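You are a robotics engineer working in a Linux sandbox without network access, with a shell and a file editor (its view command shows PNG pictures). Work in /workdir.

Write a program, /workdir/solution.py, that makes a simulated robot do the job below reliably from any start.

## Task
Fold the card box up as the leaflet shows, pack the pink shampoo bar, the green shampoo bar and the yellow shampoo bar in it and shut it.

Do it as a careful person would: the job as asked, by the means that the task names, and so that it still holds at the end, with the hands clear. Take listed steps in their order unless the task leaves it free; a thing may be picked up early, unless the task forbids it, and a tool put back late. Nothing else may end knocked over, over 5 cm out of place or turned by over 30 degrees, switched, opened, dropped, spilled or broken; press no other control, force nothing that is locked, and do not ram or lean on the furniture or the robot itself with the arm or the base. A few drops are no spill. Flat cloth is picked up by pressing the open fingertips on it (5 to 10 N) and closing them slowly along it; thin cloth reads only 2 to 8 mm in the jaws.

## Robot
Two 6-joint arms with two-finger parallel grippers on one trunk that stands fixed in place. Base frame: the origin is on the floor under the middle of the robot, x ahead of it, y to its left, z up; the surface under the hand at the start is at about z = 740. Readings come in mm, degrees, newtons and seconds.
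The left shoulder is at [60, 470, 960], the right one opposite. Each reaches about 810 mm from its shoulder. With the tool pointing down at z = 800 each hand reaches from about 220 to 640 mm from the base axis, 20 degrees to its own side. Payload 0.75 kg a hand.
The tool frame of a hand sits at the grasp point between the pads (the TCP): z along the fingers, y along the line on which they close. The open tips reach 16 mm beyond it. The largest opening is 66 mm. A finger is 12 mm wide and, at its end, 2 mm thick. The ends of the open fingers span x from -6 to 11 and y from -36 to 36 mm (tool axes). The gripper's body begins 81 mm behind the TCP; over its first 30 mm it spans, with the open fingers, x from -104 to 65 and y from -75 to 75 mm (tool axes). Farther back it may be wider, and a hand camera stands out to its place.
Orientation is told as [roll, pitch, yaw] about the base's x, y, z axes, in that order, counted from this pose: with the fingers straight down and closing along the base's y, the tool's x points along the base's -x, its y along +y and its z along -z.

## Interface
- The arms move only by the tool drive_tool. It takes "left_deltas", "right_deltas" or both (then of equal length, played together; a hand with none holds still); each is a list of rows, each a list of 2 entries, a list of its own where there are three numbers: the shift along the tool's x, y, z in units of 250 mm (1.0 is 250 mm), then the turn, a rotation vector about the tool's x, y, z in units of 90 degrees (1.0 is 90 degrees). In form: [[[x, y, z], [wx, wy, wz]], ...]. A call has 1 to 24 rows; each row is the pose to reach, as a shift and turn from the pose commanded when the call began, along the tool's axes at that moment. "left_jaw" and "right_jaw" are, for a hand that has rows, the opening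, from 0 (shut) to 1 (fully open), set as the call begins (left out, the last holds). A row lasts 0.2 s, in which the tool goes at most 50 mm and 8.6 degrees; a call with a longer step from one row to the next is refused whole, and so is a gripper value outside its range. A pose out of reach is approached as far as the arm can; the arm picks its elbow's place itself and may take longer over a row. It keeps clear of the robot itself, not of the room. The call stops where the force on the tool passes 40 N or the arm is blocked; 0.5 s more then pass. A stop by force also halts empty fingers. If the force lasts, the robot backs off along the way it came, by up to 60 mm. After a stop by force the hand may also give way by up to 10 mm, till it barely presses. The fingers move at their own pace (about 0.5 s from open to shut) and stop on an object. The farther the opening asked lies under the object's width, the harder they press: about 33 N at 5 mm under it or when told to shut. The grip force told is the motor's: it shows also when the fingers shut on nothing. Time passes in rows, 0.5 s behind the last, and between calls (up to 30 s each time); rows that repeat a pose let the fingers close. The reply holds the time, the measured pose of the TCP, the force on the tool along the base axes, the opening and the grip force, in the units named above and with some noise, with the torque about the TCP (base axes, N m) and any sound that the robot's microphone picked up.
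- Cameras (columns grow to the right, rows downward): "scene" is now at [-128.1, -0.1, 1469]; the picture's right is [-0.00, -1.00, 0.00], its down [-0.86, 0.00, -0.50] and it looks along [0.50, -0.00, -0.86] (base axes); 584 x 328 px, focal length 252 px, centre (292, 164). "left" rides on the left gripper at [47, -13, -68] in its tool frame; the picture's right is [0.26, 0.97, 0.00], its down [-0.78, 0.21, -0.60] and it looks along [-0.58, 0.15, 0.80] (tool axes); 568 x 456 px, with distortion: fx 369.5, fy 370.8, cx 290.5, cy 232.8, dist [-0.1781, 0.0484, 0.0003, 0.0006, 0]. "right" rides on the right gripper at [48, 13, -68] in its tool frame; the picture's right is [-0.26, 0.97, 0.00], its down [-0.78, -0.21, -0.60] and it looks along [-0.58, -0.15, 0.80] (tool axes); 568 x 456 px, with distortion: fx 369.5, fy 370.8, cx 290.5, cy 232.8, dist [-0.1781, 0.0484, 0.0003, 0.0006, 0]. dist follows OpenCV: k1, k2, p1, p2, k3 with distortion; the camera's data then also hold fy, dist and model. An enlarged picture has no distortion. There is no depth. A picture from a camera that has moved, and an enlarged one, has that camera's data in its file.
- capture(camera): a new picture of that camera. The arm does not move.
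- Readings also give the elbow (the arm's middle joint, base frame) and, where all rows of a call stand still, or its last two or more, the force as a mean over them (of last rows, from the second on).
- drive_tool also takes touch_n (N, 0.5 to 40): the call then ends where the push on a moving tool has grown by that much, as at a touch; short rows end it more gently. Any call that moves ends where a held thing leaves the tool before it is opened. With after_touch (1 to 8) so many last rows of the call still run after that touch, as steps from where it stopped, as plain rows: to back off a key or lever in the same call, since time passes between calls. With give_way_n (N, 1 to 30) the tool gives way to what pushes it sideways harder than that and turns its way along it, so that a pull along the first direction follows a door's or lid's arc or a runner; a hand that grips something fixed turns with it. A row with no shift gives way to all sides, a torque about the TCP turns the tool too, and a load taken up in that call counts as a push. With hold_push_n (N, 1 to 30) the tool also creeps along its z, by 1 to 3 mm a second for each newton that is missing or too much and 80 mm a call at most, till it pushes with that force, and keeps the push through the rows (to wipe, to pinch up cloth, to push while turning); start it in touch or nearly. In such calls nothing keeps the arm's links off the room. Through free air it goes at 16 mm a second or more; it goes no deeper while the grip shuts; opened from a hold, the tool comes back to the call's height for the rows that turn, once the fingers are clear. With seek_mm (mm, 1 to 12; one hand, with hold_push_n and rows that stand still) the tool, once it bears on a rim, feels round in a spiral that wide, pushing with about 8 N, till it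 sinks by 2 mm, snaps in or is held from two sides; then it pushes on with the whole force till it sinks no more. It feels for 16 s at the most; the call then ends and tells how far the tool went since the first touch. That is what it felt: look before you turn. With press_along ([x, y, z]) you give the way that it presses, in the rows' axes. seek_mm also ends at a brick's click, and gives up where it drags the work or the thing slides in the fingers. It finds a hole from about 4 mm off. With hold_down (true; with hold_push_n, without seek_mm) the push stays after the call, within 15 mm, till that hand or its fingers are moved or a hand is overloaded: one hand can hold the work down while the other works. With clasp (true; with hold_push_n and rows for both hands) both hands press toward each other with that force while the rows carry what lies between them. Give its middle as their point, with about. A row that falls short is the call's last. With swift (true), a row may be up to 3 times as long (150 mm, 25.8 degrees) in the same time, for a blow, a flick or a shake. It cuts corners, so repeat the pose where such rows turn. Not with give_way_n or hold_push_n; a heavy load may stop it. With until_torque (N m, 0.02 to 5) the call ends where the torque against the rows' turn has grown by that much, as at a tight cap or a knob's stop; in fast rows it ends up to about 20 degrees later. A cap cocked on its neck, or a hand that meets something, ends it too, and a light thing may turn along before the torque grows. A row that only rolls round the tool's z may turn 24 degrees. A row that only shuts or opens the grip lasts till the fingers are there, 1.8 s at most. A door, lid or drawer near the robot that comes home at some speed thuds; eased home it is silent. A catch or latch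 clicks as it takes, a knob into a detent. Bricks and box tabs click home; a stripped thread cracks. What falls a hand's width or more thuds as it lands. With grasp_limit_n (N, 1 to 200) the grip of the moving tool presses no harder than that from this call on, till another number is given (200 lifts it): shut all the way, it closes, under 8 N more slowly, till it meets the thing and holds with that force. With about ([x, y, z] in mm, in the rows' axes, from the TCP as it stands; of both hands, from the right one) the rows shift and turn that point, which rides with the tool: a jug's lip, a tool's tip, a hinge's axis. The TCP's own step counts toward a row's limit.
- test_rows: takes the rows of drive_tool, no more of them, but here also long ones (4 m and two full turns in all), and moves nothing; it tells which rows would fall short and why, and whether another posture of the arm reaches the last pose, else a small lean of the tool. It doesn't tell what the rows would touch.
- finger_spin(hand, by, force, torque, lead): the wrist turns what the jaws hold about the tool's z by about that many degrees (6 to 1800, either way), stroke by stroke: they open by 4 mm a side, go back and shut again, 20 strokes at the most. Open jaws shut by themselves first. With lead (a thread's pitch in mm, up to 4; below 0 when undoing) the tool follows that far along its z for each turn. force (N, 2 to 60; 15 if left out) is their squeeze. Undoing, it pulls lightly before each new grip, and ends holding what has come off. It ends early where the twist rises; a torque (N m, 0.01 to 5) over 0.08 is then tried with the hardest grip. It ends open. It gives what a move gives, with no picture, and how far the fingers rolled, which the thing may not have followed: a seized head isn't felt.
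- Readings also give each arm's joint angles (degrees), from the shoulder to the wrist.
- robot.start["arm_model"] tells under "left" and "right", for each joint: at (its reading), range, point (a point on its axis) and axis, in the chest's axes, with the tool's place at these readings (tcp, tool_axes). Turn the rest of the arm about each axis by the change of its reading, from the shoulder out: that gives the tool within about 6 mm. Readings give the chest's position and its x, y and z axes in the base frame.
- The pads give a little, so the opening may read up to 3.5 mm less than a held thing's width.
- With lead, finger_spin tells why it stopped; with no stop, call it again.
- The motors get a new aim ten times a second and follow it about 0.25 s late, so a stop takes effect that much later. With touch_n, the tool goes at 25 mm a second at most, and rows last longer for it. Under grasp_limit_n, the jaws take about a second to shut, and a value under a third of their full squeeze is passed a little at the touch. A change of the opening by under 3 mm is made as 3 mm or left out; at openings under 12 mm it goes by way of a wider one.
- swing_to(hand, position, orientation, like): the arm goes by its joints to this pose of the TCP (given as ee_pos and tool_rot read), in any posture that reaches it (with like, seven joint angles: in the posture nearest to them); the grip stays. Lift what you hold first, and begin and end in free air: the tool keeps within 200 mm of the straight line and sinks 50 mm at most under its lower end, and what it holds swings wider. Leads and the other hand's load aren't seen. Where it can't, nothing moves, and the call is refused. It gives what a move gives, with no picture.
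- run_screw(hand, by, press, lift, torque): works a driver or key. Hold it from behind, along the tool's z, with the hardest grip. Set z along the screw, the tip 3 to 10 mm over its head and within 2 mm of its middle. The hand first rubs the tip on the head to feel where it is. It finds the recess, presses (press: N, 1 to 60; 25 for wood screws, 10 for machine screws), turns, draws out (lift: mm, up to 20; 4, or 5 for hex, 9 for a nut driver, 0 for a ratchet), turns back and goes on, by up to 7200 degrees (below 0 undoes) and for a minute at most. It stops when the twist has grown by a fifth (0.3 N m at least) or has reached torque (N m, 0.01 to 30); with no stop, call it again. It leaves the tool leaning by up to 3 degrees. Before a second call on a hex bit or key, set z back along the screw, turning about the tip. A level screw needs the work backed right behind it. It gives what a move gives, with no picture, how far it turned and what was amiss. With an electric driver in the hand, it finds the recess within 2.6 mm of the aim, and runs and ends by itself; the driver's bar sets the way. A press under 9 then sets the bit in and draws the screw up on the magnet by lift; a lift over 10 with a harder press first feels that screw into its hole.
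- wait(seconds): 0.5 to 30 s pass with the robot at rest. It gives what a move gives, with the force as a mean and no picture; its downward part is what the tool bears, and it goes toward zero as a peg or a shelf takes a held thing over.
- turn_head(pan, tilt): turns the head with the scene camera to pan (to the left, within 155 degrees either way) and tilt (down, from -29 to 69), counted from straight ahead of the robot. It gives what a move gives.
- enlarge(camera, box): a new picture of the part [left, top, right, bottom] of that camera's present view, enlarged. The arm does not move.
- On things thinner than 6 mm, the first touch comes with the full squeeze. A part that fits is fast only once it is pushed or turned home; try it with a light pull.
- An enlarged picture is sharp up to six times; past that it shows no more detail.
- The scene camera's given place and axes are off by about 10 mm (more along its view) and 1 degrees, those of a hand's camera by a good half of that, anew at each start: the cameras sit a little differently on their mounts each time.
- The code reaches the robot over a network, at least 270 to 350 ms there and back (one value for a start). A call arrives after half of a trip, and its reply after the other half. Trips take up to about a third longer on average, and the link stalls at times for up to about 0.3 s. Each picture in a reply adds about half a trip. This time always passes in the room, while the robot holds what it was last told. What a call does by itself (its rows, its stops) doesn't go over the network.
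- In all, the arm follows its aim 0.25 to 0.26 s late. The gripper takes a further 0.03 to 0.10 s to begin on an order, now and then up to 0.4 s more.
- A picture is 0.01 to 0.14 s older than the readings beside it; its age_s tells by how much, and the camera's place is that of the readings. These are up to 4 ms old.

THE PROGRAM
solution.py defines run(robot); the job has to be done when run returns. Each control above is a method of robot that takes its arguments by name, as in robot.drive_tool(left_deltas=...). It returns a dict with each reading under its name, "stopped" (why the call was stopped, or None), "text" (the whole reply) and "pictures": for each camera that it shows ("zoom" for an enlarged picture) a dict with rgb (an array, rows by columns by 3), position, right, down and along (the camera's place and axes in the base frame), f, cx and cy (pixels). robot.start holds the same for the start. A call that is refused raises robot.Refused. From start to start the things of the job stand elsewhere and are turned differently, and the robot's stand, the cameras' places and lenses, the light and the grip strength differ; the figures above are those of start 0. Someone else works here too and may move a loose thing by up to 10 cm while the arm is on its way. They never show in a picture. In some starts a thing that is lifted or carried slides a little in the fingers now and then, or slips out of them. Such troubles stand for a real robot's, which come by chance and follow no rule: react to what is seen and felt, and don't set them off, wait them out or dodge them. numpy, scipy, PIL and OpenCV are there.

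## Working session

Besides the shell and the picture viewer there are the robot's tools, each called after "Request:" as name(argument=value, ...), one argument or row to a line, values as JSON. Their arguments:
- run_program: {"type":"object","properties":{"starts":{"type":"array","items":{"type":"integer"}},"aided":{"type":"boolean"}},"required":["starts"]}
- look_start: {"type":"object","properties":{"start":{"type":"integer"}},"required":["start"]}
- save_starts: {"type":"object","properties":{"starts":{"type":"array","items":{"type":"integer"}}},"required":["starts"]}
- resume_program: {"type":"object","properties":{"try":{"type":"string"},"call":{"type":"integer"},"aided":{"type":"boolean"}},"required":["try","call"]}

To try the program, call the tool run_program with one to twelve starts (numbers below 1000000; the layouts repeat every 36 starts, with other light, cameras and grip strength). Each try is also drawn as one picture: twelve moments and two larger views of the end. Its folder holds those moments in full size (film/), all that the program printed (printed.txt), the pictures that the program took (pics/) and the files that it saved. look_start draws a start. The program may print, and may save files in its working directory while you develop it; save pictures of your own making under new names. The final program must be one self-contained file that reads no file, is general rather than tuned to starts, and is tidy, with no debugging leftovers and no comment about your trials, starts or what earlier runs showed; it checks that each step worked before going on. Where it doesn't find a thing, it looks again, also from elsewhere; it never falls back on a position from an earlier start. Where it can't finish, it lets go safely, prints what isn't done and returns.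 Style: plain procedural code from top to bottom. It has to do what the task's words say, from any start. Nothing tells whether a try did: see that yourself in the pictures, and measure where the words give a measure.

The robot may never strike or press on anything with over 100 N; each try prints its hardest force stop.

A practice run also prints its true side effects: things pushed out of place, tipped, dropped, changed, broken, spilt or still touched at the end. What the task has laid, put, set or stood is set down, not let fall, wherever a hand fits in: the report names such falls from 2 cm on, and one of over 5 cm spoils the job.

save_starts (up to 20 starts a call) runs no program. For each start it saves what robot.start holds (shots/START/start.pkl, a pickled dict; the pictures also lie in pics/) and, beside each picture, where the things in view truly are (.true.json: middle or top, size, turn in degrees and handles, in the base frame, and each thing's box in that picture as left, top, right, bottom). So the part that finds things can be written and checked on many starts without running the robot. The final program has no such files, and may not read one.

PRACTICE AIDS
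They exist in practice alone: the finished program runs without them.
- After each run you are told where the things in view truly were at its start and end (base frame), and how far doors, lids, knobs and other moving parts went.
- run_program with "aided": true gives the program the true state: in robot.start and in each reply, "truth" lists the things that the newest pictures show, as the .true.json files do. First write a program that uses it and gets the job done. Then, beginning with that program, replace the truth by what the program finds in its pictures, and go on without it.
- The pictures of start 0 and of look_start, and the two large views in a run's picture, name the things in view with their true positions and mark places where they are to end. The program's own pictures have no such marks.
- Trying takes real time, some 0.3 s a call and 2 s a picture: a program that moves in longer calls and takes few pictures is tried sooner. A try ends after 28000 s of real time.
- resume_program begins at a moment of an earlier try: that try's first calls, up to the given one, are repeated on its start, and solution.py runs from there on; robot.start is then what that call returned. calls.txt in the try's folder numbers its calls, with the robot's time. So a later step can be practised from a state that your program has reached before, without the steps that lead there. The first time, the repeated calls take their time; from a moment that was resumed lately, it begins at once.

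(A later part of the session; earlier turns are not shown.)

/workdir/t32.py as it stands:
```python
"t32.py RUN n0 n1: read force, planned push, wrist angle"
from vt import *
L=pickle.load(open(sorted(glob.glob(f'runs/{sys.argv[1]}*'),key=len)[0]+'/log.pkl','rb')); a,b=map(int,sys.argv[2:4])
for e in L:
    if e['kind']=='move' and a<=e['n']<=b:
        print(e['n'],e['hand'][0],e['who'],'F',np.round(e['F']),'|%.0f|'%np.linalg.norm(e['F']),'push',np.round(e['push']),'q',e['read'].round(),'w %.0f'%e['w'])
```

```bash
cd /workdir; export OMP_NUM_THREADS=1 OPENBLAS_NUM_THREADS=1; python3 mv.py 102_start196 750 778 F T I B L P box | sed 's/  */ /g' | cut -c1-130; python3 t32.py 102_start196 750 775 | awk '{printf "%s:%s ",$1,$0~/\|/?substr($0,index($0,"|"),4):""}'; echo; for s in 184 203; do n=$(python3 mv.py 102_start$s 600 900 | grep bring_lid | tail -1 | cut -d' ' -f1); python3 mv.py 102_start$s $n $((n+14)) T I L P box | sed 's/  */ /g' | cut -c1-130; done
```

```text
750 l pin_front:1493 tip -0 -63 114.7 err -0 2 1.5 w 9.0 f 0 F 89 T 91 I 88 B 38 L -1 P nan box 3 -5 1 t0
751 l pin_front:1494 tip 1 -65 57.1 err 1 0 -1.0 w 9.0 f 0 F 89 T 91 I 88 B 38 L nan P nan box 3 -5 1 t0
752 l pin_front:1495 tip 0 -64 52.0 err 0 0 0.7 w 8.1 f 0 F 90 T 91 I 88 B 38 L nan P nan box 3 -5 1 t0
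754 r bring_lid_o:1905 tip -1 256 161.5 err -1 -1 0.2 w 66.0 f 0 F 90 T 91 I 88 B nan L -1 P 66 box 3 -5 1 t0
755 r bring_lid_o:1907 tip -0 -13 141.6 err -0 -2 1.4 w 66.0 f 0 F 90 T 91 I 88 B nan L 38 P 66 box 3 -5 1 t0
756 r bring_lid_o:1908 tip 2 13 113.4 err 2 -3 -1.6 w 0.0 f 25 F 89 T 91 I 88 B 90 L 41 P 66 box 3 -5 1 t0
757 r bring_lid_o:1913 tip 0 1 86.2 err 0 1 1.9 w 0.0 f 26 F 89 T 92 I 87 B 91 L 60 P 65 box 3 -5 1 t0
758 l tuck_flap:1924 tip -3 -65 49.8 err -3 -1 -0.4 w 8.1 f 0 F 91 T 94 I 85 B 91 L 60 P 101 box 1 -7 1 t0
759 l tuck_flap:1926 tip -3 -62 51.6 err -3 -1 -0.2 w 14.1 f 0 F 90 T 94 I 85 B 91 L 61 P 109 box 1 -7 1 t0
760 r push_lid:1918 tip -2 -3 77.5 err -2 -1 -0.5 w 0.0 f 26 F 90 T 94 I 85 B 91 L 67 P 115 box 1 -7 1 t0
761 l tuck_flap:1926 tip -3 -62 52.0 err -3 -1 0.0 w 14.3 f 0 F 90 T 94 I 85 B 91 L 68 P 115 box 1 -7 1 t0
762 r push_lid:1918 tip -2 -5 71.7 err -2 -0 1.5 w 0.0 f 25 F 90 T 94 I 85 B 91 L 72 P 118 box 1 -7 1 t0
763 l tuck_flap:1926 tip -3 -63 52.6 err -2 -1 -0.0 w 13.9 f 0 F 90 T 94 I 85 B 90 L 74 P 120 box 1 -7 1 t0
764 r push_lid:1918 tip -2 -6 68.1 err -2 -0 2.0 w 0.0 f 26 F 90 T 94 I 85 B 91 L 75 P 120 box 1 -7 1 t0
765 l tuck_flap:1926 tip -2 -64 52.7 err -2 -2 -0.4 w 13.6 f 0 F 89 T 94 I 85 B 90 L 76 P 119 box 1 -8 1 t0
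766 r push_lid:1918 tip -2 -8 64.3 err -1 -1 2.3 w 0.0 f 26 F 89 T 94 I 85 B 90 L 79 P 122 box 1 -8 2 t0
767 l tuck_flap:1930 tip 3 -74 55.2 err 3 -1 -8.7 w 13.6 f 0 F 89 T 95 I 84 B 86 L 83 P 114 box 6 -19 2 t1
768 r push_lid:1918 tip 3 -17 62.7 err 3 -8 8.1 w 0.0 f 25 F 89 T 95 I 84 B 86 L 84 P 118 box 6 -21 2 t1
769 r push_lid:1918 tip 2 -18 61.7 err 2 -10 10.0 w 0.0 f 25 F 89 T 95 I 84 B 86 L 84 P 118 box 5 -22 2 t1
770 l unpin_front:1503 tip -0 -145 97.0 err -0 -2 -2.2 w 15.2 f 0 F 89 T 94 I 85 B 86 L 80 P 97 box 3 -107 2 t19
771 l shut_lid:1945 tip -10 -138 209.2 err 1 -5 -5.6 w 15.4 f 2 F 89 T 77 I 102 B 85 L 77 P 80 box -22 -113 2 t32
772 l shut_lid:1945 tip 30 -534 271.5 err 3 -1 -2.5 w 66.0 f 0 F 90 T 74 I 104 B -17 L 10 P nan box 40 -604 1 t81
773 r shut_lid:1947 tip 3 -8 40.0 err 3 -0 -8.0 w 0.0 f 26 F 90 T 75 I 104 B -2 L 25 P nan box 40 -605 1 t80
774 r shut_lid:1949 tip 3 -9 49.3 err 0 -0 -0.8 w 0.0 f 26 F 90 T 75 I 104 B -2 L 25 P nan box 39 -605 1 t80
775 r shut_lid:1949 tip 5 -9 77.3 err 2 -0 -2.0 w 0.0 f 25 F 90 T 75 I 104 B -2 L 25 P nan box 39 -605 1 t80
776 r shut_lid:1949 tip 6 -9 158.5 err 1 0 1.1 w 0.0 f 26 F 90 T 75 I 104 B -2 L 25 P nan box 39 -605 1 t80
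777 r shut_lid:1950 tip 19 405 276.3 err 2 -2 2.3 w 66.0 f 0 F 90 T 75 I 104 B -2 L 25 P nan box 39 -605 1 t80
750:|7|  751:|3|  752:|11| 754:|4|  755:|5|  756:|6|  757:|20| 758:|22| 759:|11| 760:|13| 761:|6|  762:|17| 763:|7|  764:|16| 765:|6|  766:|16| 767:|16| 768:|17| 769:|19| 770:|10| 771:|8|  772:|5|  773:|4|  774:|9|  775:|7|  
797 r bring_lid_o:1913 tip 1 3 87.2 err 1 2 3.0 w 0.0 f 21 T 90 I 89 L 60 P 63 box 10 -2 0 t0
798 l tuck_flap:1924 tip -3 -65 50.1 err -3 -1 -0.1 w 7.7 f 0 T 91 I 88 L 60 P 99 box 8 -4 0 t0
799 l tuck_flap:1926 tip -2 -63 51.6 err -2 -1 -0.3 w 13.2 f 0 T 92 I 87 L 60 P 107 box 8 -4 0 t0
800 r push_lid:1918 tip -1 -1 79.9 err -1 1 2.0 w 0.0 f 21 T 92 I 87 L 66 P 112 box 8 -4 0 t0
801 l tuck_flap:1926 tip -2 -63 52.1 err -2 -1 0.0 w 13.2 f 0 T 92 I 87 L 66 P 112 box 8 -4 0 t0
802 r push_lid:1918 tip -1 -4 71.6 err -1 1 0.9 w 0.0 f 21 T 92 I 87 L 73 P 116 box 8 -4 0 t0
803 l tuck_flap:1926 tip -3 -63 52.8 err -3 -1 0.3 w 13.0 f 0 T 92 I 87 L 74 P 116 box 8 -4 0 t0
804 r push_lid:1918 tip -1 -5 68.1 err -1 1 2.0 w 0.0 f 21 T 92 I 87 L 76 P 119 box 8 -3 0 t0
805 l tuck_flap:1926 tip -3 -64 53.9 err -3 -2 0.8 w 12.8 f 0 T 92 I 87 L 76 P 118 box 8 -3 0 t0
806 r push_lid:1918 tip -1 -6 65.1 err -1 1 3.1 w 0.0 f 21 T 92 I 87 L 78 P 121 box 8 -4 0 t0
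807 l tuck_flap:1930 tip 3 -73 63.8 err 3 0 -0.3 w 14.5 f 0 T 92 I 87 L 85 P 92 box 8 -5 1 t0
808 r push_lid:1918 tip -0 -6 47.5 err -0 3 -3.2 w 0.0 f 21 T 92 I 87 L 95 P 85 box 8 -5 1 t0
809 r push_lid:1918 tip -0 -6 47.4 err -0 3 -2.0 w 0.0 f 21 T 92 I 87 L 95 P 85 box 8 -5 1 t0
810 l unpin_front:1503 tip 2 -142 100.4 err 2 1 0.5 w 14.5 f 0 T 92 I 87 L 95 P 85 box 8 -5 1 t0
811 l shut_lid:1945 tip -7 -132 211.9 err 4 -0 -2.9 w 14.5 f 0 T 92 I 87 L 95 P 85 box 8 -5 1 t0
815 r bring_lid_o:1913 tip -0 3 85.5 err -0 2 1.2 w 0.0 f 26 T 89 I 90 L 60 P 59 box 4 -2 1 t0
816 l tuck_flap:1924 tip -5 -67 51.2 err -5 -3 1.1 w 7.6 f 0 T 90 I 89 L 60 P 98 box 2 -4 1 t0
817 l tuck_flap:1926 tip -5 -64 53.1 err -5 -3 1.3 w 14.3 f 0 T 91 I 88 L 60 P 108 box 2 -4 1 t0
818 r push_lid:1918 tip -3 -2 79.2 err -3 1 1.1 w 0.0 f 25 T 91 I 88 L 65 P 113 box 2 -4 1 t0
819 l tuck_flap:1926 tip -5 -64 53.5 err -5 -2 1.4 w 14.3 f 0 T 91 I 88 L 66 P 113 box 2 -4 1 t0
820 r push_lid:1918 tip -3 -4 71.0 err -3 1 0.9 w 0.0 f 25 T 91 I 88 L 72 P 118 box 2 -4 1 t0
821 l tuck_flap:1926 tip -5 -65 54.2 err -5 -3 1.6 w 14.3 f 0 T 91 I 88 L 74 P 119 box 2 -4 1 t0
822 r push_lid:1918 tip -3 -5 67.3 err -3 1 1.3 w 0.0 f 25 T 91 I 88 L 75 P 120 box 2 -4 1 t0
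823 l tuck_flap:1926 tip -5 -66 54.4 err -5 -4 1.3 w 13.7 f 0 T 91 I 88 L 76 P 120 box 2 -4 1 t0
824 r push_lid:1918 tip -3 -6 64.2 err -3 1 2.2 w 0.0 f 25 T 91 I 88 L 77 P 123 box 2 -4 1 t0
825 l tuck_flap:1930 tip 1 -75 62.9 err 1 -2 -1.2 w 15.3 f 0 T 91 I 88 L 83 P 94 box 2 -5 1 t0
826 r push_lid:1918 tip -2 -5 45.2 err -2 3 -4.9 w 0.0 f 25 T 91 I 88 L 95 P 85 box 2 -5 1 t0
827 r push_lid:1918 tip -2 -5 45.1 err -2 3 -4.3 w 0.0 f 25 T 91 I 88 L 95 P 85 box 2 -5 1 t0
828 l unpin_front:1503 tip -1 -144 99.5 err -1 -1 -0.6 w 15.3 f 0 T 91 I 88 L 95 P 85 box 2 -5 1 t0
829 l shut_lid:1945 tip -11 -135 213.5 err 0 -3 -1.8 w 15.3 f 0 T 91 I 88 L 95 P 85 box 2 -5 1 t0
```

```bash
cd /workdir; cat src/7_run.py; cat src/x3.py
```

```text
# ---------------------------------------------------------------- shutting the lid

SHUT = dict(back=87.5, lid=94, flap=85)


def lid_angle(crease):
    """The lid's angle, from the place of the fingertip that bears on it."""
    return heading(tip_place(crease, 1) - (0, 46.6)) % 360 - 90


def is_shut():
    """A lid that is not down leaves a bar in sight, or else hides the edge of the far side."""
    box.angle.update(SHUT)
    picture = scene_picture(corners(box.p, box.yaw), 30)
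    places = [search(picture, rig.scene_pose, 30, [box.yaw + turn]) for turn in range(-9, 10, 3)]
    fits = [refine(picture, rig.scene_pose, *place, box.angle, spread((8, 8, 3), creases=1.5))
            for place in places + [(box.p, box.yaw)]]
    bars = [find_bar(picture, rig.scene_pose, colour) for colour in COLOURS]
    far = MARKS.panel == NAMES.index(('side', -1))
    return not any(bars) and any(fit.quality > .75 and far[fit.matched].sum() > .7 * far[fit.shown].sum()
                                 for fit in filter(None, fits))


def bring_lid_over(crease, back, lid):
    """Push back wall and lid up until the flap has come out from between the fingers, and on with
    them shut.  A lid that leans over the box already is pushed low down, to stand the wall up first."""
    if back + lid < 75:
        hover, start = astride_flap(crease, np.clip(back + lid, 30, 38))
        travel('right', hover, jaw=OPEN, grasp_limit_n=200)
        path = [(a, 10, 2, 116) for a in range(30, 91, 12)] + [(90, 20, 2, 116), (90, 30, 2, 108), (90, 40, 2, 92)]
        drive('right', [start] + [behind_lid(crease, *step) for step in path], hold=1)
        drive('right', [behind_lid(crease, 90, 40, 2, 88, opening, -46) for opening in (44, 22, 0)], jaw=0, hold=1)
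    else:
        p, R, _ = behind_lid(crease, back, lid - 10, 0, 35, 0, -46)
        travel('right', (p - 80 * R[:, 2], R), jaw=0, grasp_limit_n=200)
        drive('right', [behind_lid(crease, a, 45, 3, 35, 0, -46) for a in np.linspace(back - 10, 90, 6)], hold=1)
    drive('right', [behind_lid(crease, 90, a, 2, 80, 0, -46) for a in (50, 57, 63)], hold=1)


def push_lid(crease, angle, push):
    """Push the lid toward an angle, but no harder than a few degrees of lead allow."""
    go('right', behind_lid(crease, 90, min(angle, lid_angle(crease) + 8), push, 80, 0, -46), hold=1)


def tuck_flap(pin, crease):
    """The left hand, which holds the front wall, turns the flap in behind it with its upper finger
    and then makes way for the lid.  It leaves only when the right hand holds the box by the lid."""
    drive('left', [outer_tip(pin, 0, 48, -tilt, 9) for tilt in (40, 34, 29)], push=force(pin, -4, -10))
    for tilt, lid in ((31, 68), (33, 74), (38, 77), (43, 80)):
        go('left', outer_tip(pin, 0, 48, -tilt, 15), jaw=15, push=force(pin, -3.5, -7.5), hold=1)
        push_lid(crease, lid, 4)
    if lid_angle(crease) < 70:
        raise Trouble('the flap does not go in')
    go('left', outer_tip(pin, 11, 59, -43, 15), hold=1)
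    for _ in range(2):
        push_lid(crease, 89, 6)
    unpin_front(pin, 24)


def shut_lid():
    """The right hand brings the lid over and presses it home, while the left one tucks the flap in."""
    if 'lid' in doubted() and is_shut():
        return
    keep_in_reach()
    pin, crease = pin_front(0), lid_crease()
    expect([dict(back=back, lid=lid, flap=68) for back in range(30, 91, 6) for lid in range(0, 85, 6)])
    bring_lid_over(crease, box.angle['back'], box.angle['lid'])
    tuck_flap(pin, crease)
    park('left')
    if lid_angle(crease) > 75:
        go('right', behind_lid(crease, 90, 90, 6, 80, 0, -46), hold=15)
    for by in (10, 30, 80):
        rise('right', by)
    park('right')
    call('wait', seconds=5)
    if not is_shut():
        raise Trouble('the lid does not stay shut')


# ---------------------------------------------------------------- the job

def get_ready():
    for hand in HANDS:
        settle(hand)
        park(hand)
    calibrate()
    x = corners(box.p, box.yaw)[:, 0]
    job.near, job.far = x.min(), max(512, x.max() + 12)


def let_go():
    """Open both hands and draw them back, first the one that moved last while the other still holds."""
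    for hand in sorted(HANDS, key=lambda hand: hand != rig.last):
        for _ in range(3):
            try:
                p, R = pose(hand)
                if p[2] < TABLE + 220:
                    go(hand, (p, R), jaw=min(OPEN, width(hand) + 14), hold=2)
                    go(hand, (p - 35 * R[:, 2], R))
                    go(hand, (p - 35 * R[:, 2] + 50 * UP, R), jaw=OPEN, hold=2)
                settle(hand)
                park(hand)
                break
            except Trouble:
                restart(hand, read_pose(hand))


STEPS = [('find the box', get_ready),
         ('find the bars and make room', make_room),
         ('raise one side', raise_first_side),
         ('raise the other side', raise_other_side),
         ('fold the ears in', fold_ears),
         ('bend the inner wall', bend_hook),
         ('roll the front wall over', roll_front),
         ('fold the far wing', lambda: fold_wing(-1)),
         ('fold the near wing', lambda: fold_wing(1)),
         ('lift the flap', lift_flap),
         ('raise the back wall', raise_back_wall),
         ('pack the bars', pack_bars),
         ('shut the lid', shut_lid),
         ('put the board back', return_board)]


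def run(robot):
    warnings.filterwarnings('ignore', 'Gimbal lock')
    rig.robot, rig.reading = robot, dict(robot.start)
    for k, (what, step) in enumerate(STEPS):
        for _ in range(4):
            try:
                step()
                break
            except Trouble as trouble:
                print(f'Trying to {what}: {trouble}.')
                let_go()
        else:
            print('Not done: ' + ', '.join(what for what, _ in STEPS[k:]) + '.')
            return
    print('The box is folded, packed and shut.')


def exp():
    tuck_flap(front_crease(), lid_crease())
STEPS[12]=('exp',exp)
```

```bash
cd /workdir; cat src/5_front.py
```

```text
# ---------------------------------------------------------------- the front wall and its roll-over

ROLLED = dict(front=89, top=82, inner=97)


def hook_angle():
    return box.angle['top'] + box.angle['inner']


def scoop(crease, angle, radius, tilt, opening, push):
    """The outer fingertip under a panel at this angle, pushing it on."""
    return (*outer_tip(crease, *HINGE + turned(angle, radius, -CARD / 2), tilt, opening),
            force(crease, *turned(angle, 0, push)))


def bend_hook():
    """Bend the inner wall up against the front wall, so that it will fold inward later."""
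    def left_crease():
        return crease_at('left', 25, -118, (0, -1), (1, 0))

    look()
    poses = [('left', outer_tip(left_crease(), x, z, -42, 26)) for x, z in ((60, 4), (-10, 45))]
    room = [WHOLE, (-30, 70, -190, -150, 0), (-50, 100, -240, -150, 12)]
    bring((372, -215), stroke_poses(0, -120, (0, -1), 45, 30) + poses, room)
    for _ in range(7):
        if hook_angle() > 8.5:
            break
        expect(sweep('top', -2, 50))
        stroke(crease_at('right', 0, -120, (0, -1)), 45, hook_angle(), 30, 0)
        look_at_crease(0, -120, (0, -1))
    else:
        raise Trouble('the inner wall does not lift')
    if hook_angle() < 55:
        lean_on('right', (-15, -94), (0, -1), 38, 15)
        seen_from_hand('left', (25, -120, 10), tilted(left_crease(), -42))
        crease = left_crease()
        expect(sweep('top', 0, 96))
        travel('left', outer_tip(crease, 60, 70, -42, 26), jaw=26, grasp_limit_n=200)
        drive('left', [outer_tip(crease, x, 4, -42, 26) for x in (60, 36)])
        drive('left', [scoop(crease, angle, 36, -42, 26, 6) for angle in np.linspace(12, 128, 13)], hold=16)
        drive('left', [outer_tip(crease, x, z, -42, 26) for x, z in ((-10, 45), (20, 55), (60, 70))])
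        park('left')
        rise('right', 70)
        look_at_crease(0, -120, (0, -1))
    if hook_angle() < 55:
        raise Trouble('the inner wall does not stay bent')


def hook_pinch(crease, wall, hook, radius=24):
    """The pose that pinches the bent inner wall, which points this way, with the front wall at an angle."""
    return inner_tip(crease, *HINGE + turned(wall, 45.1) + turned(hook, radius), hook - 90, 0)


def stand_front_wall(crease):
    """Get a fingertip under the front wall and push it upright.  Returns the push that this takes."""
    wall, hook = box.angle['front'], hook_angle()
    if wall < 11:
        travel('left', hook_pinch(crease, wall, wall + hook, 85), jaw=34, grasp_limit_n=200)
        go('left', hook_pinch(crease, wall, wall + hook))
        grip('left', 0, 4)
        drive('left', [hook_pinch(crease, a, hook + 30 * a / 45) for a in np.linspace(0, 45, 8)[1:]],
              push=4 * UP, hold=15)
        go('left', hook_pinch(crease, 20, hook + 15))
        grip('left', OPEN)
        wall = 13
    else:
        travel('left', outer_tip(crease, 62, 90, -20, OPEN), jaw=OPEN, grasp_limit_n=200)
    x, z = np.maximum(HINGE + turned(wall - 12, 36), 5)
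    drive('left', [outer_tip(crease, 62, z + 20, -20, OPEN), outer_tip(crease, 54, z, -38, OPEN),
                   outer_tip(crease, x, z, -38, OPEN)])
    drive('left', [scoop(crease, a, 33, -38, OPEN, 6) for a in np.linspace(wall + 5, 90, 10)], hold=1)
    push = 6
    for _ in range(3):
        short = tip_place(crease, 1)[0] - CARD / 2
        if short < 1:
            break
        push = min(14, push + max(1.5, .8 * short))
        go('left', outer_tip(crease, 1.5, 34.5, -38, OPEN), push=force(crease, -push, 0), still=True, hold=1)
    return push


def roll_over(crease, push):
    """With the outer tip against the upright wall, fold the inner wall down with the inner tip and
    squeeze the two together, rocking the hand until the tabs are in their slots."""
    go('left', outer_tip(crease, 1.5, 34, -50, OPEN), push=force(crease, -push, 0))
    go('left', outer_tip(crease, 1.5, 34, -50, 48), push=force(crease, -push, 0), jaw=48, hold=1)
    for bend, z, inward, down in ((80, 32, .8 * push, 2), (95, 31, .6 * push, 4), (110, 29, 3, 7)):
        flat = 6.8 * (bend > 90)
        gap = vec(1.5, z) - (-flat, 46.6) - turned(90 + bend, 37 - flat, -CARD / 2)
        opening = np.hypot(*gap)
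        go('left', outer_tip(crease, 1.5, z, heading(gap), opening), push=force(crease, -inward, -down),
           jaw=opening, hold=1, turn=4)
    go('left', outer_tip(crease, 1.5, 26, -2, opening), push=force(crease, -2, -12), hold=1, turn=4)
    closing = ((24, 0, 35), (21, 2, 31), (18, 3, 27), (16, 4, 23), (14, 5, 20))
    drive('left', [outer_tip(crease, 1.5, *step) for step in closing], jaw=0, grasp_limit_n=7, push=-12 * UP, hold=4)
    for _ in range(3):
        if rig.clicks >= 2:
            break
        z = tip_place(crease, 1)[1]
        go('left', outer_tip(crease, 1.5, z, 5, min(18, width('left'))), jaw=0, grasp_limit_n=200, push=-6 * UP, hold=3)
        for _ in range(4):
            opening = max(10, width('left') - 5)
            go('left', outer_tip(crease, 1.5, z, -9, opening), turn=3, hold=1)
            go('left', outer_tip(crease, 1.5, z, 6, opening), turn=3, hold=1, push=-4 * UP)
            if width('left') < 11:
                break
        if rig.clicks < 2:
            opening = width('left') + 6
            go('left', outer_tip(crease, 3, 3, 5, opening), jaw=opening, push=-6 * UP, hold=2)
    for x, opening in ((6, 22), (15, 50)):
        go('left', outer_tip(crease, x, 18, 6 - opening / 12, opening), jaw=opening, hold=1)
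    go('left', outer_tip(crease, 15, 80, -10, 50))


def front_is_rolled():
    if rig.clicks >= 2:
        expect([ROLLED])
    look()
    return rig.clicks >= 2 and box.angle['front'] > 83 and hook_angle() > 165


def roll_front():
    """The right hand holds the base while the left one stands the front wall up and rolls it over."""
    def left_crease():
        return crease_at('left', 15, -71.5, (0, -1), (1, 0))

    if front_is_rolled():
        return
    poses = [('left', outer_tip(left_crease(), *step)) for step in ((1.5, 6, 6, 22), (54, 5, -38, OPEN))]
    poses.append(('right', inner_tip(crease_at('right', -15, 40, (0, -1)), 0, CARD, 30, 0)))
    room = [(-102, 102, -128, 290, 0), (-102, 102, -140, 0, 12), (-15, 45, -138, 0, 0), (-20, 50, -182, 0, 12)]
    bring((350, -95), poses, room)
    lean_on('right', (-15, 40), (0, -1), 30, 16)
    seen_from_hand('left', (15, -100, 20), tilted(left_crease(), -20))
    crease = left_crease()
    expect([dict(front=wall, top=top, inner=inner) for wall in range(0, 85, 4)
            for top, inner in ((65, 3), (80, 10), (85, 35), (85, 65))] + [ROLLED])
    roll_over(crease, stand_front_wall(crease))
    park('left')
    rise('right', 90)
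    if not front_is_rolled():
        raise Trouble('the tabs are not in their slots')


# ---------------------------------------------------------------- wings, flap and back wall

def fold_wing(s):
    """With the lid still flat on the table, fold one of its wings square."""
    look()
    bring((390 + 20 * s, -115 + 25 * s), stroke_poses(92.3 * s, 196, (s, 0), 35.7, 36), [BUILT])
    fold_up(('wing', s), 92.3 * s, 196, (s, 0), 35.7, 87, 36, 4)


def lift_flap():
    """Lift the flap just enough to take it by its faces; it has to keep its spring."""
    look()
    bring((385, -110), stroke_poses(0, 249.6, (0, 1), 36.7, 30), [BUILT])
    fold_up('flap', 0, 249.6, (0, 1), 36.7, 37, 30, 0)


def front_crease():
    return crease_at('left', 0, -68, (0, -1), (1, 0))


def lid_crease():
    return crease_at('right', 0, 71.5, (0, 1))


def pin_front(over):
    """Hold the box down by its front wall, with the left hand leaning out of the lid's way.  The tip
    stands on the wall, or reaches this far over it so that the finger bears with its back."""
    seen_from_hand('left', (0, -40, 30), tilted(front_crease(), -40))
    crease, z = front_crease(), 48 - over / 4
    travel('left', outer_tip(crease, 0, 110, -46, 9), jaw=9, grasp_limit_n=200)
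    go('left', outer_tip(crease, -over, z + 7, -46, 9), step=15)
    press('left', outer_tip(crease, -over, z, -46, 9), 9)
    if tip_place(crease, 1)[1] < z - 4 - over / 4:
        raise Trouble('the top of the front wall was missed')
    return crease


def unpin_front(crease, back):
    """Draw the left fingers back along their length, then well away from the box."""
    drive('left', [outer_tip(crease, x, z, -42, width('left')) for x, z in ((back, 49 + back), (80, 95))])


def flap_pinch(crease, back, flap, radius=22, lid=0):
    """The pose that pinches the flap, which points this way, with the back wall at an angle."""
    at = HINGE + turned(back, 45.1) + turned(back + lid, 133) + turned(flap, radius)
    return inner_tip(crease, *at, flap - 90, 0)


def behind_lid(crease, back, lid, push=2, radius=116, opening=OPEN, tilt=-42):
    """The outer fingertip on the outside of the lid, pushing it shut."""
    at = HINGE + turned(back, 45.1) + turned(back + lid, radius, -CARD / 2)
    return (*outer_tip(crease, *at, tilt, opening), force(crease, *turned(back + lid, 0, push)))


def astride_flap(crease, angle):
    """A straight way in behind a lid at this angle for the open fingers, one on either side of the flap."""
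    p, R, _ = behind_lid(crease, angle - 12, 0)
    return [(p - 95 * R[:, 2], R), (p, R)]


def packing_poses():
    """The poses of packing and shutting that ask most of the arms."""
    poses = [('left', bar_pose(u - 8, lean, height)) for u, lean in zip(SLOTS, (12, 26, 32)) for height in (0, 60)]
    return poses + [('left', outer_tip(front_crease(), 0, 48, -29, 9)),
                    ('right', behind_lid(lid_crease(), 90, 80, 0, 80, 0, -46)[:2])]


def bring_to_pack(*more):
    bring((max(330, job.near + 70), -60), packing_poses() + list(more), [BUILT, (-40, 40, -100, 0, 12)])


def keep_in_reach():
    """Look at the built box, and fetch it back if it has been pushed too far."""
    look()
    if min(leeway(hand, *goal) for hand, goal in packing_poses()) < 0:
        bring_to_pack()


def raise_back_wall():
    """Bend the flap, lift the lid by it and push the back wall upright.  It springs half way back,
    which leaves the box open for packing."""
    look()
    bring_to_pack(('right', flap_pinch(lid_crease(), 0, 40)), ('right', flap_pinch(lid_crease(), 66, 133)))
    back, lid = box.angle['back'], box.angle['lid']
    if back > 33:
        return
    pin, crease, flap = pin_front(15), lid_crease(), back + lid + box.angle['flap']
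    expect([dict(back=a, lid=b, flap=c) for a in range(0, 60, 2) for b in (0, 28) for c in (50, 61)])
    travel('right', flap_pinch(crease, back, flap, 80, lid), jaw=34, grasp_limit_n=200)
    go('right', flap_pinch(crease, back, flap, lid=lid))
    grip('right', 0, 4)
    if width('right') < 1:
        raise Trouble('the flap was missed')
    drive('right', [flap_pinch(crease, back, a) for a in np.linspace(flap, min(133, back + 122), 9)[1:]], hold=8)
    go('right', flap_pinch(crease, back, back + 90))
    drive('right', [flap_pinch(crease, a, 67 + a) for a in np.linspace(back, 66, 9)], hold=10)
    drive('right', [flap_pinch(crease, a, 67 + a) for a in (52, 34)])
    grip('right', OPEN)
    rise('right', 45)
    upright = [behind_lid(crease, a, 10) for a in range(30, 91, 10)] + [behind_lid(crease, 90, 15)]
    drive('right', astride_flap(crease, 28) + upright, hold=10)
    drive('right', [behind_lid(crease, a, 5) for a in range(80, 29, -10)] + astride_flap(crease, 37)[::-1])
    rise('left', 8)
    unpin_front(pin, 8)
    park('left')
    look()
    if box.angle['back'] < 24:
        raise Trouble('the back wall did not rise')
```

```bash
cd /workdir; cat src/1_arm.py
```

```text
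"""Fold the card box as its leaflet shows, pack the three shampoo bars in it and shut it.

Lengths are in mm, angles in degrees and forces in newtons.  A pose is (position, rotation matrix).
The box frame lies in the middle of the base on the table: u runs along the front wall, v toward
the lid and z up.
"""
import itertools
import warnings
from types import SimpleNamespace

import cv2
import numpy as np
from scipy.optimize import least_squares
from scipy.spatial.transform import Rotation


class Trouble(Exception):
    """A step did not go as planned."""


# ---------------------------------------------------------------- vectors and rotations

UP = np.array([0., 0., 1.])
DOWN = np.diag([-1., 1., -1.])
TABLE = 740.


def vec(*values):
    return np.array(values, float)


def unit(v):
    return np.asarray(v, float) / np.linalg.norm(v)


def sin(a):
    return np.sin(np.radians(a))


def cos(a):
    return np.cos(np.radians(a))


def heading(d):
    return np.degrees(np.arctan2(d[1], d[0]))


def wrap(a):
    return (a + 180) % 360 - 180


def rot(w):
    """Matrix of a rotation vector."""
    return cv2.Rodrigues(np.radians(np.asarray(w, float)))[0]


def rotvec(R):
    return np.degrees(Rotation.from_matrix(R).as_rotvec())


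def axes(z, y):
    """Tool axes with the fingers along z, closing as nearly along y as can be."""
    z = unit(z)
    y = unit(y - z * (y @ z))
    return np.column_stack([np.cross(y, z), y, z])


def between(a, b, step, turn):
    """Evenly spaced poses that lead from a to b."""
    w = rotvec(b[1] @ a[1].T)
    n = int(np.ceil(max(np.linalg.norm(b[0] - a[0]) / step, np.linalg.norm(w) / turn, 1e-6)))
    return [(a[0] + (b[0] - a[0]) * k / n, rot(w * k / n) @ a[1]) for k in range(1, n + 1)]


# ---------------------------------------------------------------- arm model

HANDS = ('left', 'right')
SIGN = {'left': 1, 'right': -1}
SHOULDER = {hand: vec(60, 470 * SIGN[hand], 960) for hand in HANDS}
PARK = {hand: SHOULDER[hand] + (250, 0, 70) for hand in HANDS}
JOINT_LOW = vec(-175, -104, 2, -175, -105, -175)
JOINT_HIGH = vec(175, 70, 178, 175, 126, 175)
FRICTION = vec(.22, .75, .55, .25, .22, .3)
STIFFNESS = vec(80, 200, 240, 55, 110, 20)
LAST_LINK = np.array([[0, 0, 1.], [0, 1, 0], [-1, 0, 0]])
TIP = 16.
OPEN = 66.


def forward(hand, q):
    """Pose of the TCP, and a point on each joint's axis with its direction."""
    s = SIGN[hand]
    joint_axes = np.array([[0, 0, -s], [0, 1, 0], [0, 1, 0], [-s, 0, 0], [0, 1, 0], [-s, 0, 0]])
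    links = [SHOULDER[hand], (0, 0, 0), (59.55, 0, 300), (0, 0, 0), (300, 0, 0), (0, 0, 0)]
    p, R, points, directions = np.zeros(3), np.eye(3), [], []
    for link, axis, angle in zip(links, joint_axes, q - vec(0, 0, 90, 0, 0, 0)):
        p = p + R @ link
        points.append(p)
        directions.append(R @ axis)
        R = R @ rot(axis * angle)
    return p + R[:, 0] * 199.7, R @ LAST_LINK, np.array(points), np.array(directions)


def inverse(hand, p, R):
    """Joint angles with the wrist bent down, or None where the arm is too short."""
    s = SIGN[hand]
    wrist = p - R[:, 2] * 199.7 - SHOULDER[hand]
    upper, d = np.hypot(59.55, 300), np.linalg.norm(wrist)
    if not 60 < d < upper + 299.5:
        return None
    swing, rise = heading(wrist), np.degrees(np.arcsin(wrist[2] / d))
    high = rise + np.degrees(np.arccos((upper ** 2 + d * d - 9e4) / (2 * upper * d)))
    low = rise - np.degrees(np.arccos((9e4 + d * d - upper ** 2) / (600 * d)))
    rest = (rot(UP * swing) @ rot((0, -low, 0))).T @ R @ LAST_LINK.T
    a, b, c = Rotation.from_matrix(rest).as_euler('XYX', degrees=True)
    return vec(-s * swing, 78.773 - high, 11.227 + high - low, -s * a, b, -s * c)


def nearest_joints(hand, p, R, q):
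    """Joint angles for a pose, found from a posture close to it."""
    for _ in range(25):
        at, facing, points, directions = forward(hand, q)
        error = np.r_[p - at, 200 * np.radians(rotvec(R @ facing.T))]
        if np.abs(error).max() < .02:
            break
        J = np.vstack([np.cross(directions, at - points).T, 200 * directions.T])
        q = q + np.degrees(np.linalg.solve(J.T @ J + 25 * np.eye(6), J.T @ error))
    return q


def leeway(hand, p, R):
    """Degrees left to the nearest joint limit; below zero where the pose is out of reach."""
    q = inverse(hand, p, R)
    if q is None:
        return -99.
    return min((q - arms[hand].offset - JOINT_LOW).min(), (JOINT_HIGH + arms[hand].offset - q).min())


def comfortable(hand, p, R):
    """Whether a pose is well within reach, with a bent wrist and the gripper clear of the robot's plate."""
    q = inverse(hand, p, R)
    body = p + np.array([(0, 75, -96), (0, -75, -96), (65, 0, -81), (-65, 0, -81), (0, 48, -35), (0, -48, -35)]) @ R.T
    return (q is not None and np.all((q > JOINT_LOW + 3)[:5] & (q < JOINT_HIGH - 3)[:5]) and q[4] > 13
            and np.all((body[:, 0] > 188) | (body[:, 2] > 880))
            and all(np.linalg.norm(p[:2] - at[:2]) > 25 or abs(p[2] - at[2]) > 80 for at in arms[hand].barred))


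def lead(hand, q, way, push):
    """How far the soft joints' command must lead them: for weight, friction and a push of the tips."""
    p, R, points, directions = forward(hand, q)

    def torque(at, force):
        return np.cross(directions, (at - points) / 1000) @ force

    elbow, wrist, gripper = (torque(at, -9.81 * UP) for at in (points[2], points[4], p - R @ (15, 0, 110)))
    sag = (vec(0, .144, 0, 0, 0, 0) * elbow + vec(0, .072, .09, 0, 0, 0) * wrist
           + vec(0, .104, .13, .585, .052, 0) * gripper)
    return FRICTION * way - sag + np.degrees(torque(p + TIP * R[:, 2], push) / STIFFNESS)


# ---------------------------------------------------------------- readings and motion

rig = SimpleNamespace(robot=None, reading={}, clicks=0, last=None, scene=None, scene_pose=None)
arms = {hand: SimpleNamespace(offset=np.zeros(6), mount=np.zeros(6), sent=None, aim=None, q=None,
                              way=np.zeros(6), stopped=False, barred=[]) for hand in HANDS}
NO_PUSH = np.zeros(3)


def call(control, **arguments):
    """Use one of the robot's controls and keep what it reads."""
    try:
        reply = getattr(rig.robot, control)(**arguments)
    except rig.robot.Refused as refusal:
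        raise Trouble(f'{control} was refused: {refusal}') from None
    rig.reading.update(reply)
    rig.clicks += sum(line.count('click') for line in reply['text'].splitlines() if 'heard' in line)
    return reply


def read_pose(hand):
    turned = Rotation.from_euler('xyz', rig.reading[hand + '_tool_rot'], degrees=True)
    return vec(*rig.reading[hand + '_ee_pos']), turned.as_matrix() @ DOWN


def read_joints(hand):
    return nearest_joints(hand, *read_pose(hand), np.delete(rig.reading[hand + '_joint angles'], 2))


def pose(hand):
    """Where the TCP truly is, after calibration."""
    return forward(hand, read_joints(hand) + arms[hand].offset)[:2]


def width(hand):
    return rig.reading[hand + '_width']


def fingertip(hand, side=0):
    p, R = pose(hand)
    return p + R @ (0, side * width(hand) / 2, TIP)


def tips_at(point, R, side=0, opening=0):
    """The pose that puts one fingertip (side 1 or -1), or the middle between both, on a point."""
    return point - R @ (0, side * opening / 2, TIP), R


def restart(hand, sent):
    """Go on from where the hand is now."""
    arm = arms[hand]
    arm.sent, arm.aim, arm.q, arm.way = sent, pose(hand), read_joints(hand) + arm.offset, np.zeros(6)


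def settle(hand):
    """Send a known pose, since rows count from the last one sent.  Only for a hand in free air."""
    p, R = read_pose(hand)
    p = p + 15 * UP
    angles = Rotation.from_matrix(R @ DOWN).as_euler('xyz', degrees=True)
    call('swing_to', hand=hand, position=p.tolist(), orientation=angles.tolist())
    arms[hand].stopped = False
    restart(hand, (p, R))


def plan_rows(hand, path, push, step, turn, still):
    """The commands that lead the true TCP along a path, each with the state that it leaves."""
    arm = arms[hand]
    sent, aim, q, way, rows = arm.sent, arm.aim, arm.q, arm.way, []
    for point in path:
        for aim in between(aim, point, step, turn):
            if leeway(hand, *aim) <= 0:
                raise Trouble(f'the {hand} hand does not reach {aim[0].round()}')
            goal = inverse(hand, *aim)
            if goal[4] < 12 or abs(goal[3] - q[3]) > 60:
                goal = nearest_joints(hand, *aim, q)
            way = way / 2 if still else np.clip(way + (goal - q) * 4, -1, 1)
            q = goal
            ahead = lead(hand, q, way, point[2] if len(point) > 2 else push)
            for sent in between(sent, forward(hand, q - arm.offset + ahead), 48, 8.4):
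                rows.append((sent, aim, q, way))
    return rows


def send(hand, poses, **options):
    """Command up to 24 poses.  Returns why the call was stopped, if it was; the commands of both
    hands are then their measured poses."""
    p, R = arms[hand].sent
    options[hand + '_deltas'] = [[((at - p) @ R / 250).tolist(), (rotvec(R.T @ facing) / 90).tolist()]
                                 for at, facing in poses]
    reply = call('drive_tool', **options)
    arms[hand].sent = poses[-1]
    stopped = reply['stopped'] or next((key for key in reply if 'out of reach' in key), None)
    for each in HANDS if stopped else ():
        p, R = read_pose(each)
        arms[each].sent, arms[each].stopped = (p + 2 * UP, R), True
    return stopped


def drive(hand, path, jaw=None, push=NO_PUSH, hold=0, step=30, turn=6, still=False, **options):
    """Move through poses; a third entry of a pose, or push, is the force that the tips exert."""
    arm, other, rig.last = arms[hand], HANDS[hand == 'left'], hand
    rows = plan_rows(hand, path, push, step, turn, still)
    rows += rows[-1:] * hold
    if jaw is not None:
        options[hand + '_jaw'] = float(np.clip(jaw / OPEN, 0, 1))
    while rows:
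        holding = arms[other].sent
        stopped = send(hand, [sent for sent, *_ in rows[:24]], **options)
        if not stopped:
            _, arm.aim, arm.q, arm.way = rows[:24][-1]
            rows = rows[24:]
        elif 'left the tool' in stopped:
            # Sprung card that eases in the jaws ends a call as a lost load would; the path goes on.
            if not parked(other):
                send(other, between(arms[other].sent, holding, 4, 2))
            done = max(1, int(stopped.split('row ')[1].split()[0]) - 1)
            last = rows[done - 1]
            rows = [(sent, *last[1:]) for sent in between(arm.sent, last[0], 48, 8.4)] + rows[done:]
        else:
            if 'out of reach' in stopped:
                arm.barred.append(rows[:24][-1][1][0])
            for each in HANDS:
                restart(each, arms[each].sent)
            raise Trouble(f'the {hand} hand was stopped: {stopped}')


def go(hand, goal, **options):
    drive(hand, [goal], **options)


def grip(hand, opening, rows=3, **options):
    go(hand, arms[hand].aim, jaw=opening, hold=rows - 1, **options)


def within_reach(hand, p, R):
    """A pose, drawn toward the shoulder as far as need be."""
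    inward = unit((SHOULDER[hand] - p) * (1, 1, 0))
    return next((p + inward * d for d in range(0, 100, 4) if leeway(hand, p + inward * d, R) > .5), p), R


def rise(hand, by):
    go(hand, within_reach(hand, pose(hand)[0] + by * UP, arms[hand].aim[1]))


def press(hand, goal, force):
    """Land on something and build the push up gently."""
    p, R = goal
    ramp = [(p, R, -UP * f) for f in np.linspace(0, force, 6)[1:]]
    drive(hand, [(p + 1.5 * UP, R)] + ramp, hold=1, still=True)


def travel(hand, goal, **options):
    """A long move by the joints that never sinks under its lower end."""
    if leeway(hand, *goal) <= 0:
        raise Trouble(f'the {hand} hand does not reach {goal[0].round()}')
    if arms[hand].stopped and parked(hand):
        settle(hand)
    start, end = arms[hand].q, inverse(hand, *goal)
    poses = [forward(hand, q)[:2] for q in np.linspace(start, end, int(np.abs(end - start).max() / 3) + 2)]
    floor = min(poses[0][0][2], goal[0][2])
    poses = [(vec(p[0], p[1], max(p[2], floor)), R) for p, R in poses]
    path = poses[:1]
    for here, ahead in zip(poses[1:], poses[2:]):
        if len(between(path[-1], ahead, 38, 7.2)) > 1:
            path.append(here)
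    drive(hand, path[1:] + poses[-1:], step=40, turn=7.5, **options)


def parked(hand):
    return np.linalg.norm(arms[hand].aim[0] - PARK[hand]) < 30


def park(hand):
    """Wait high in front of the shoulder, clear of the other hand and of the head's view."""
    if arms[hand].aim[0][2] < TABLE + 150:
        travel(hand, forward(hand, arms[hand].q - vec(0, 14, 0, 0, 0, 0))[:2])
    if not parked(hand):
        travel(hand, (PARK[hand], DOWN), jaw=OPEN, grasp_limit_n=200)
```

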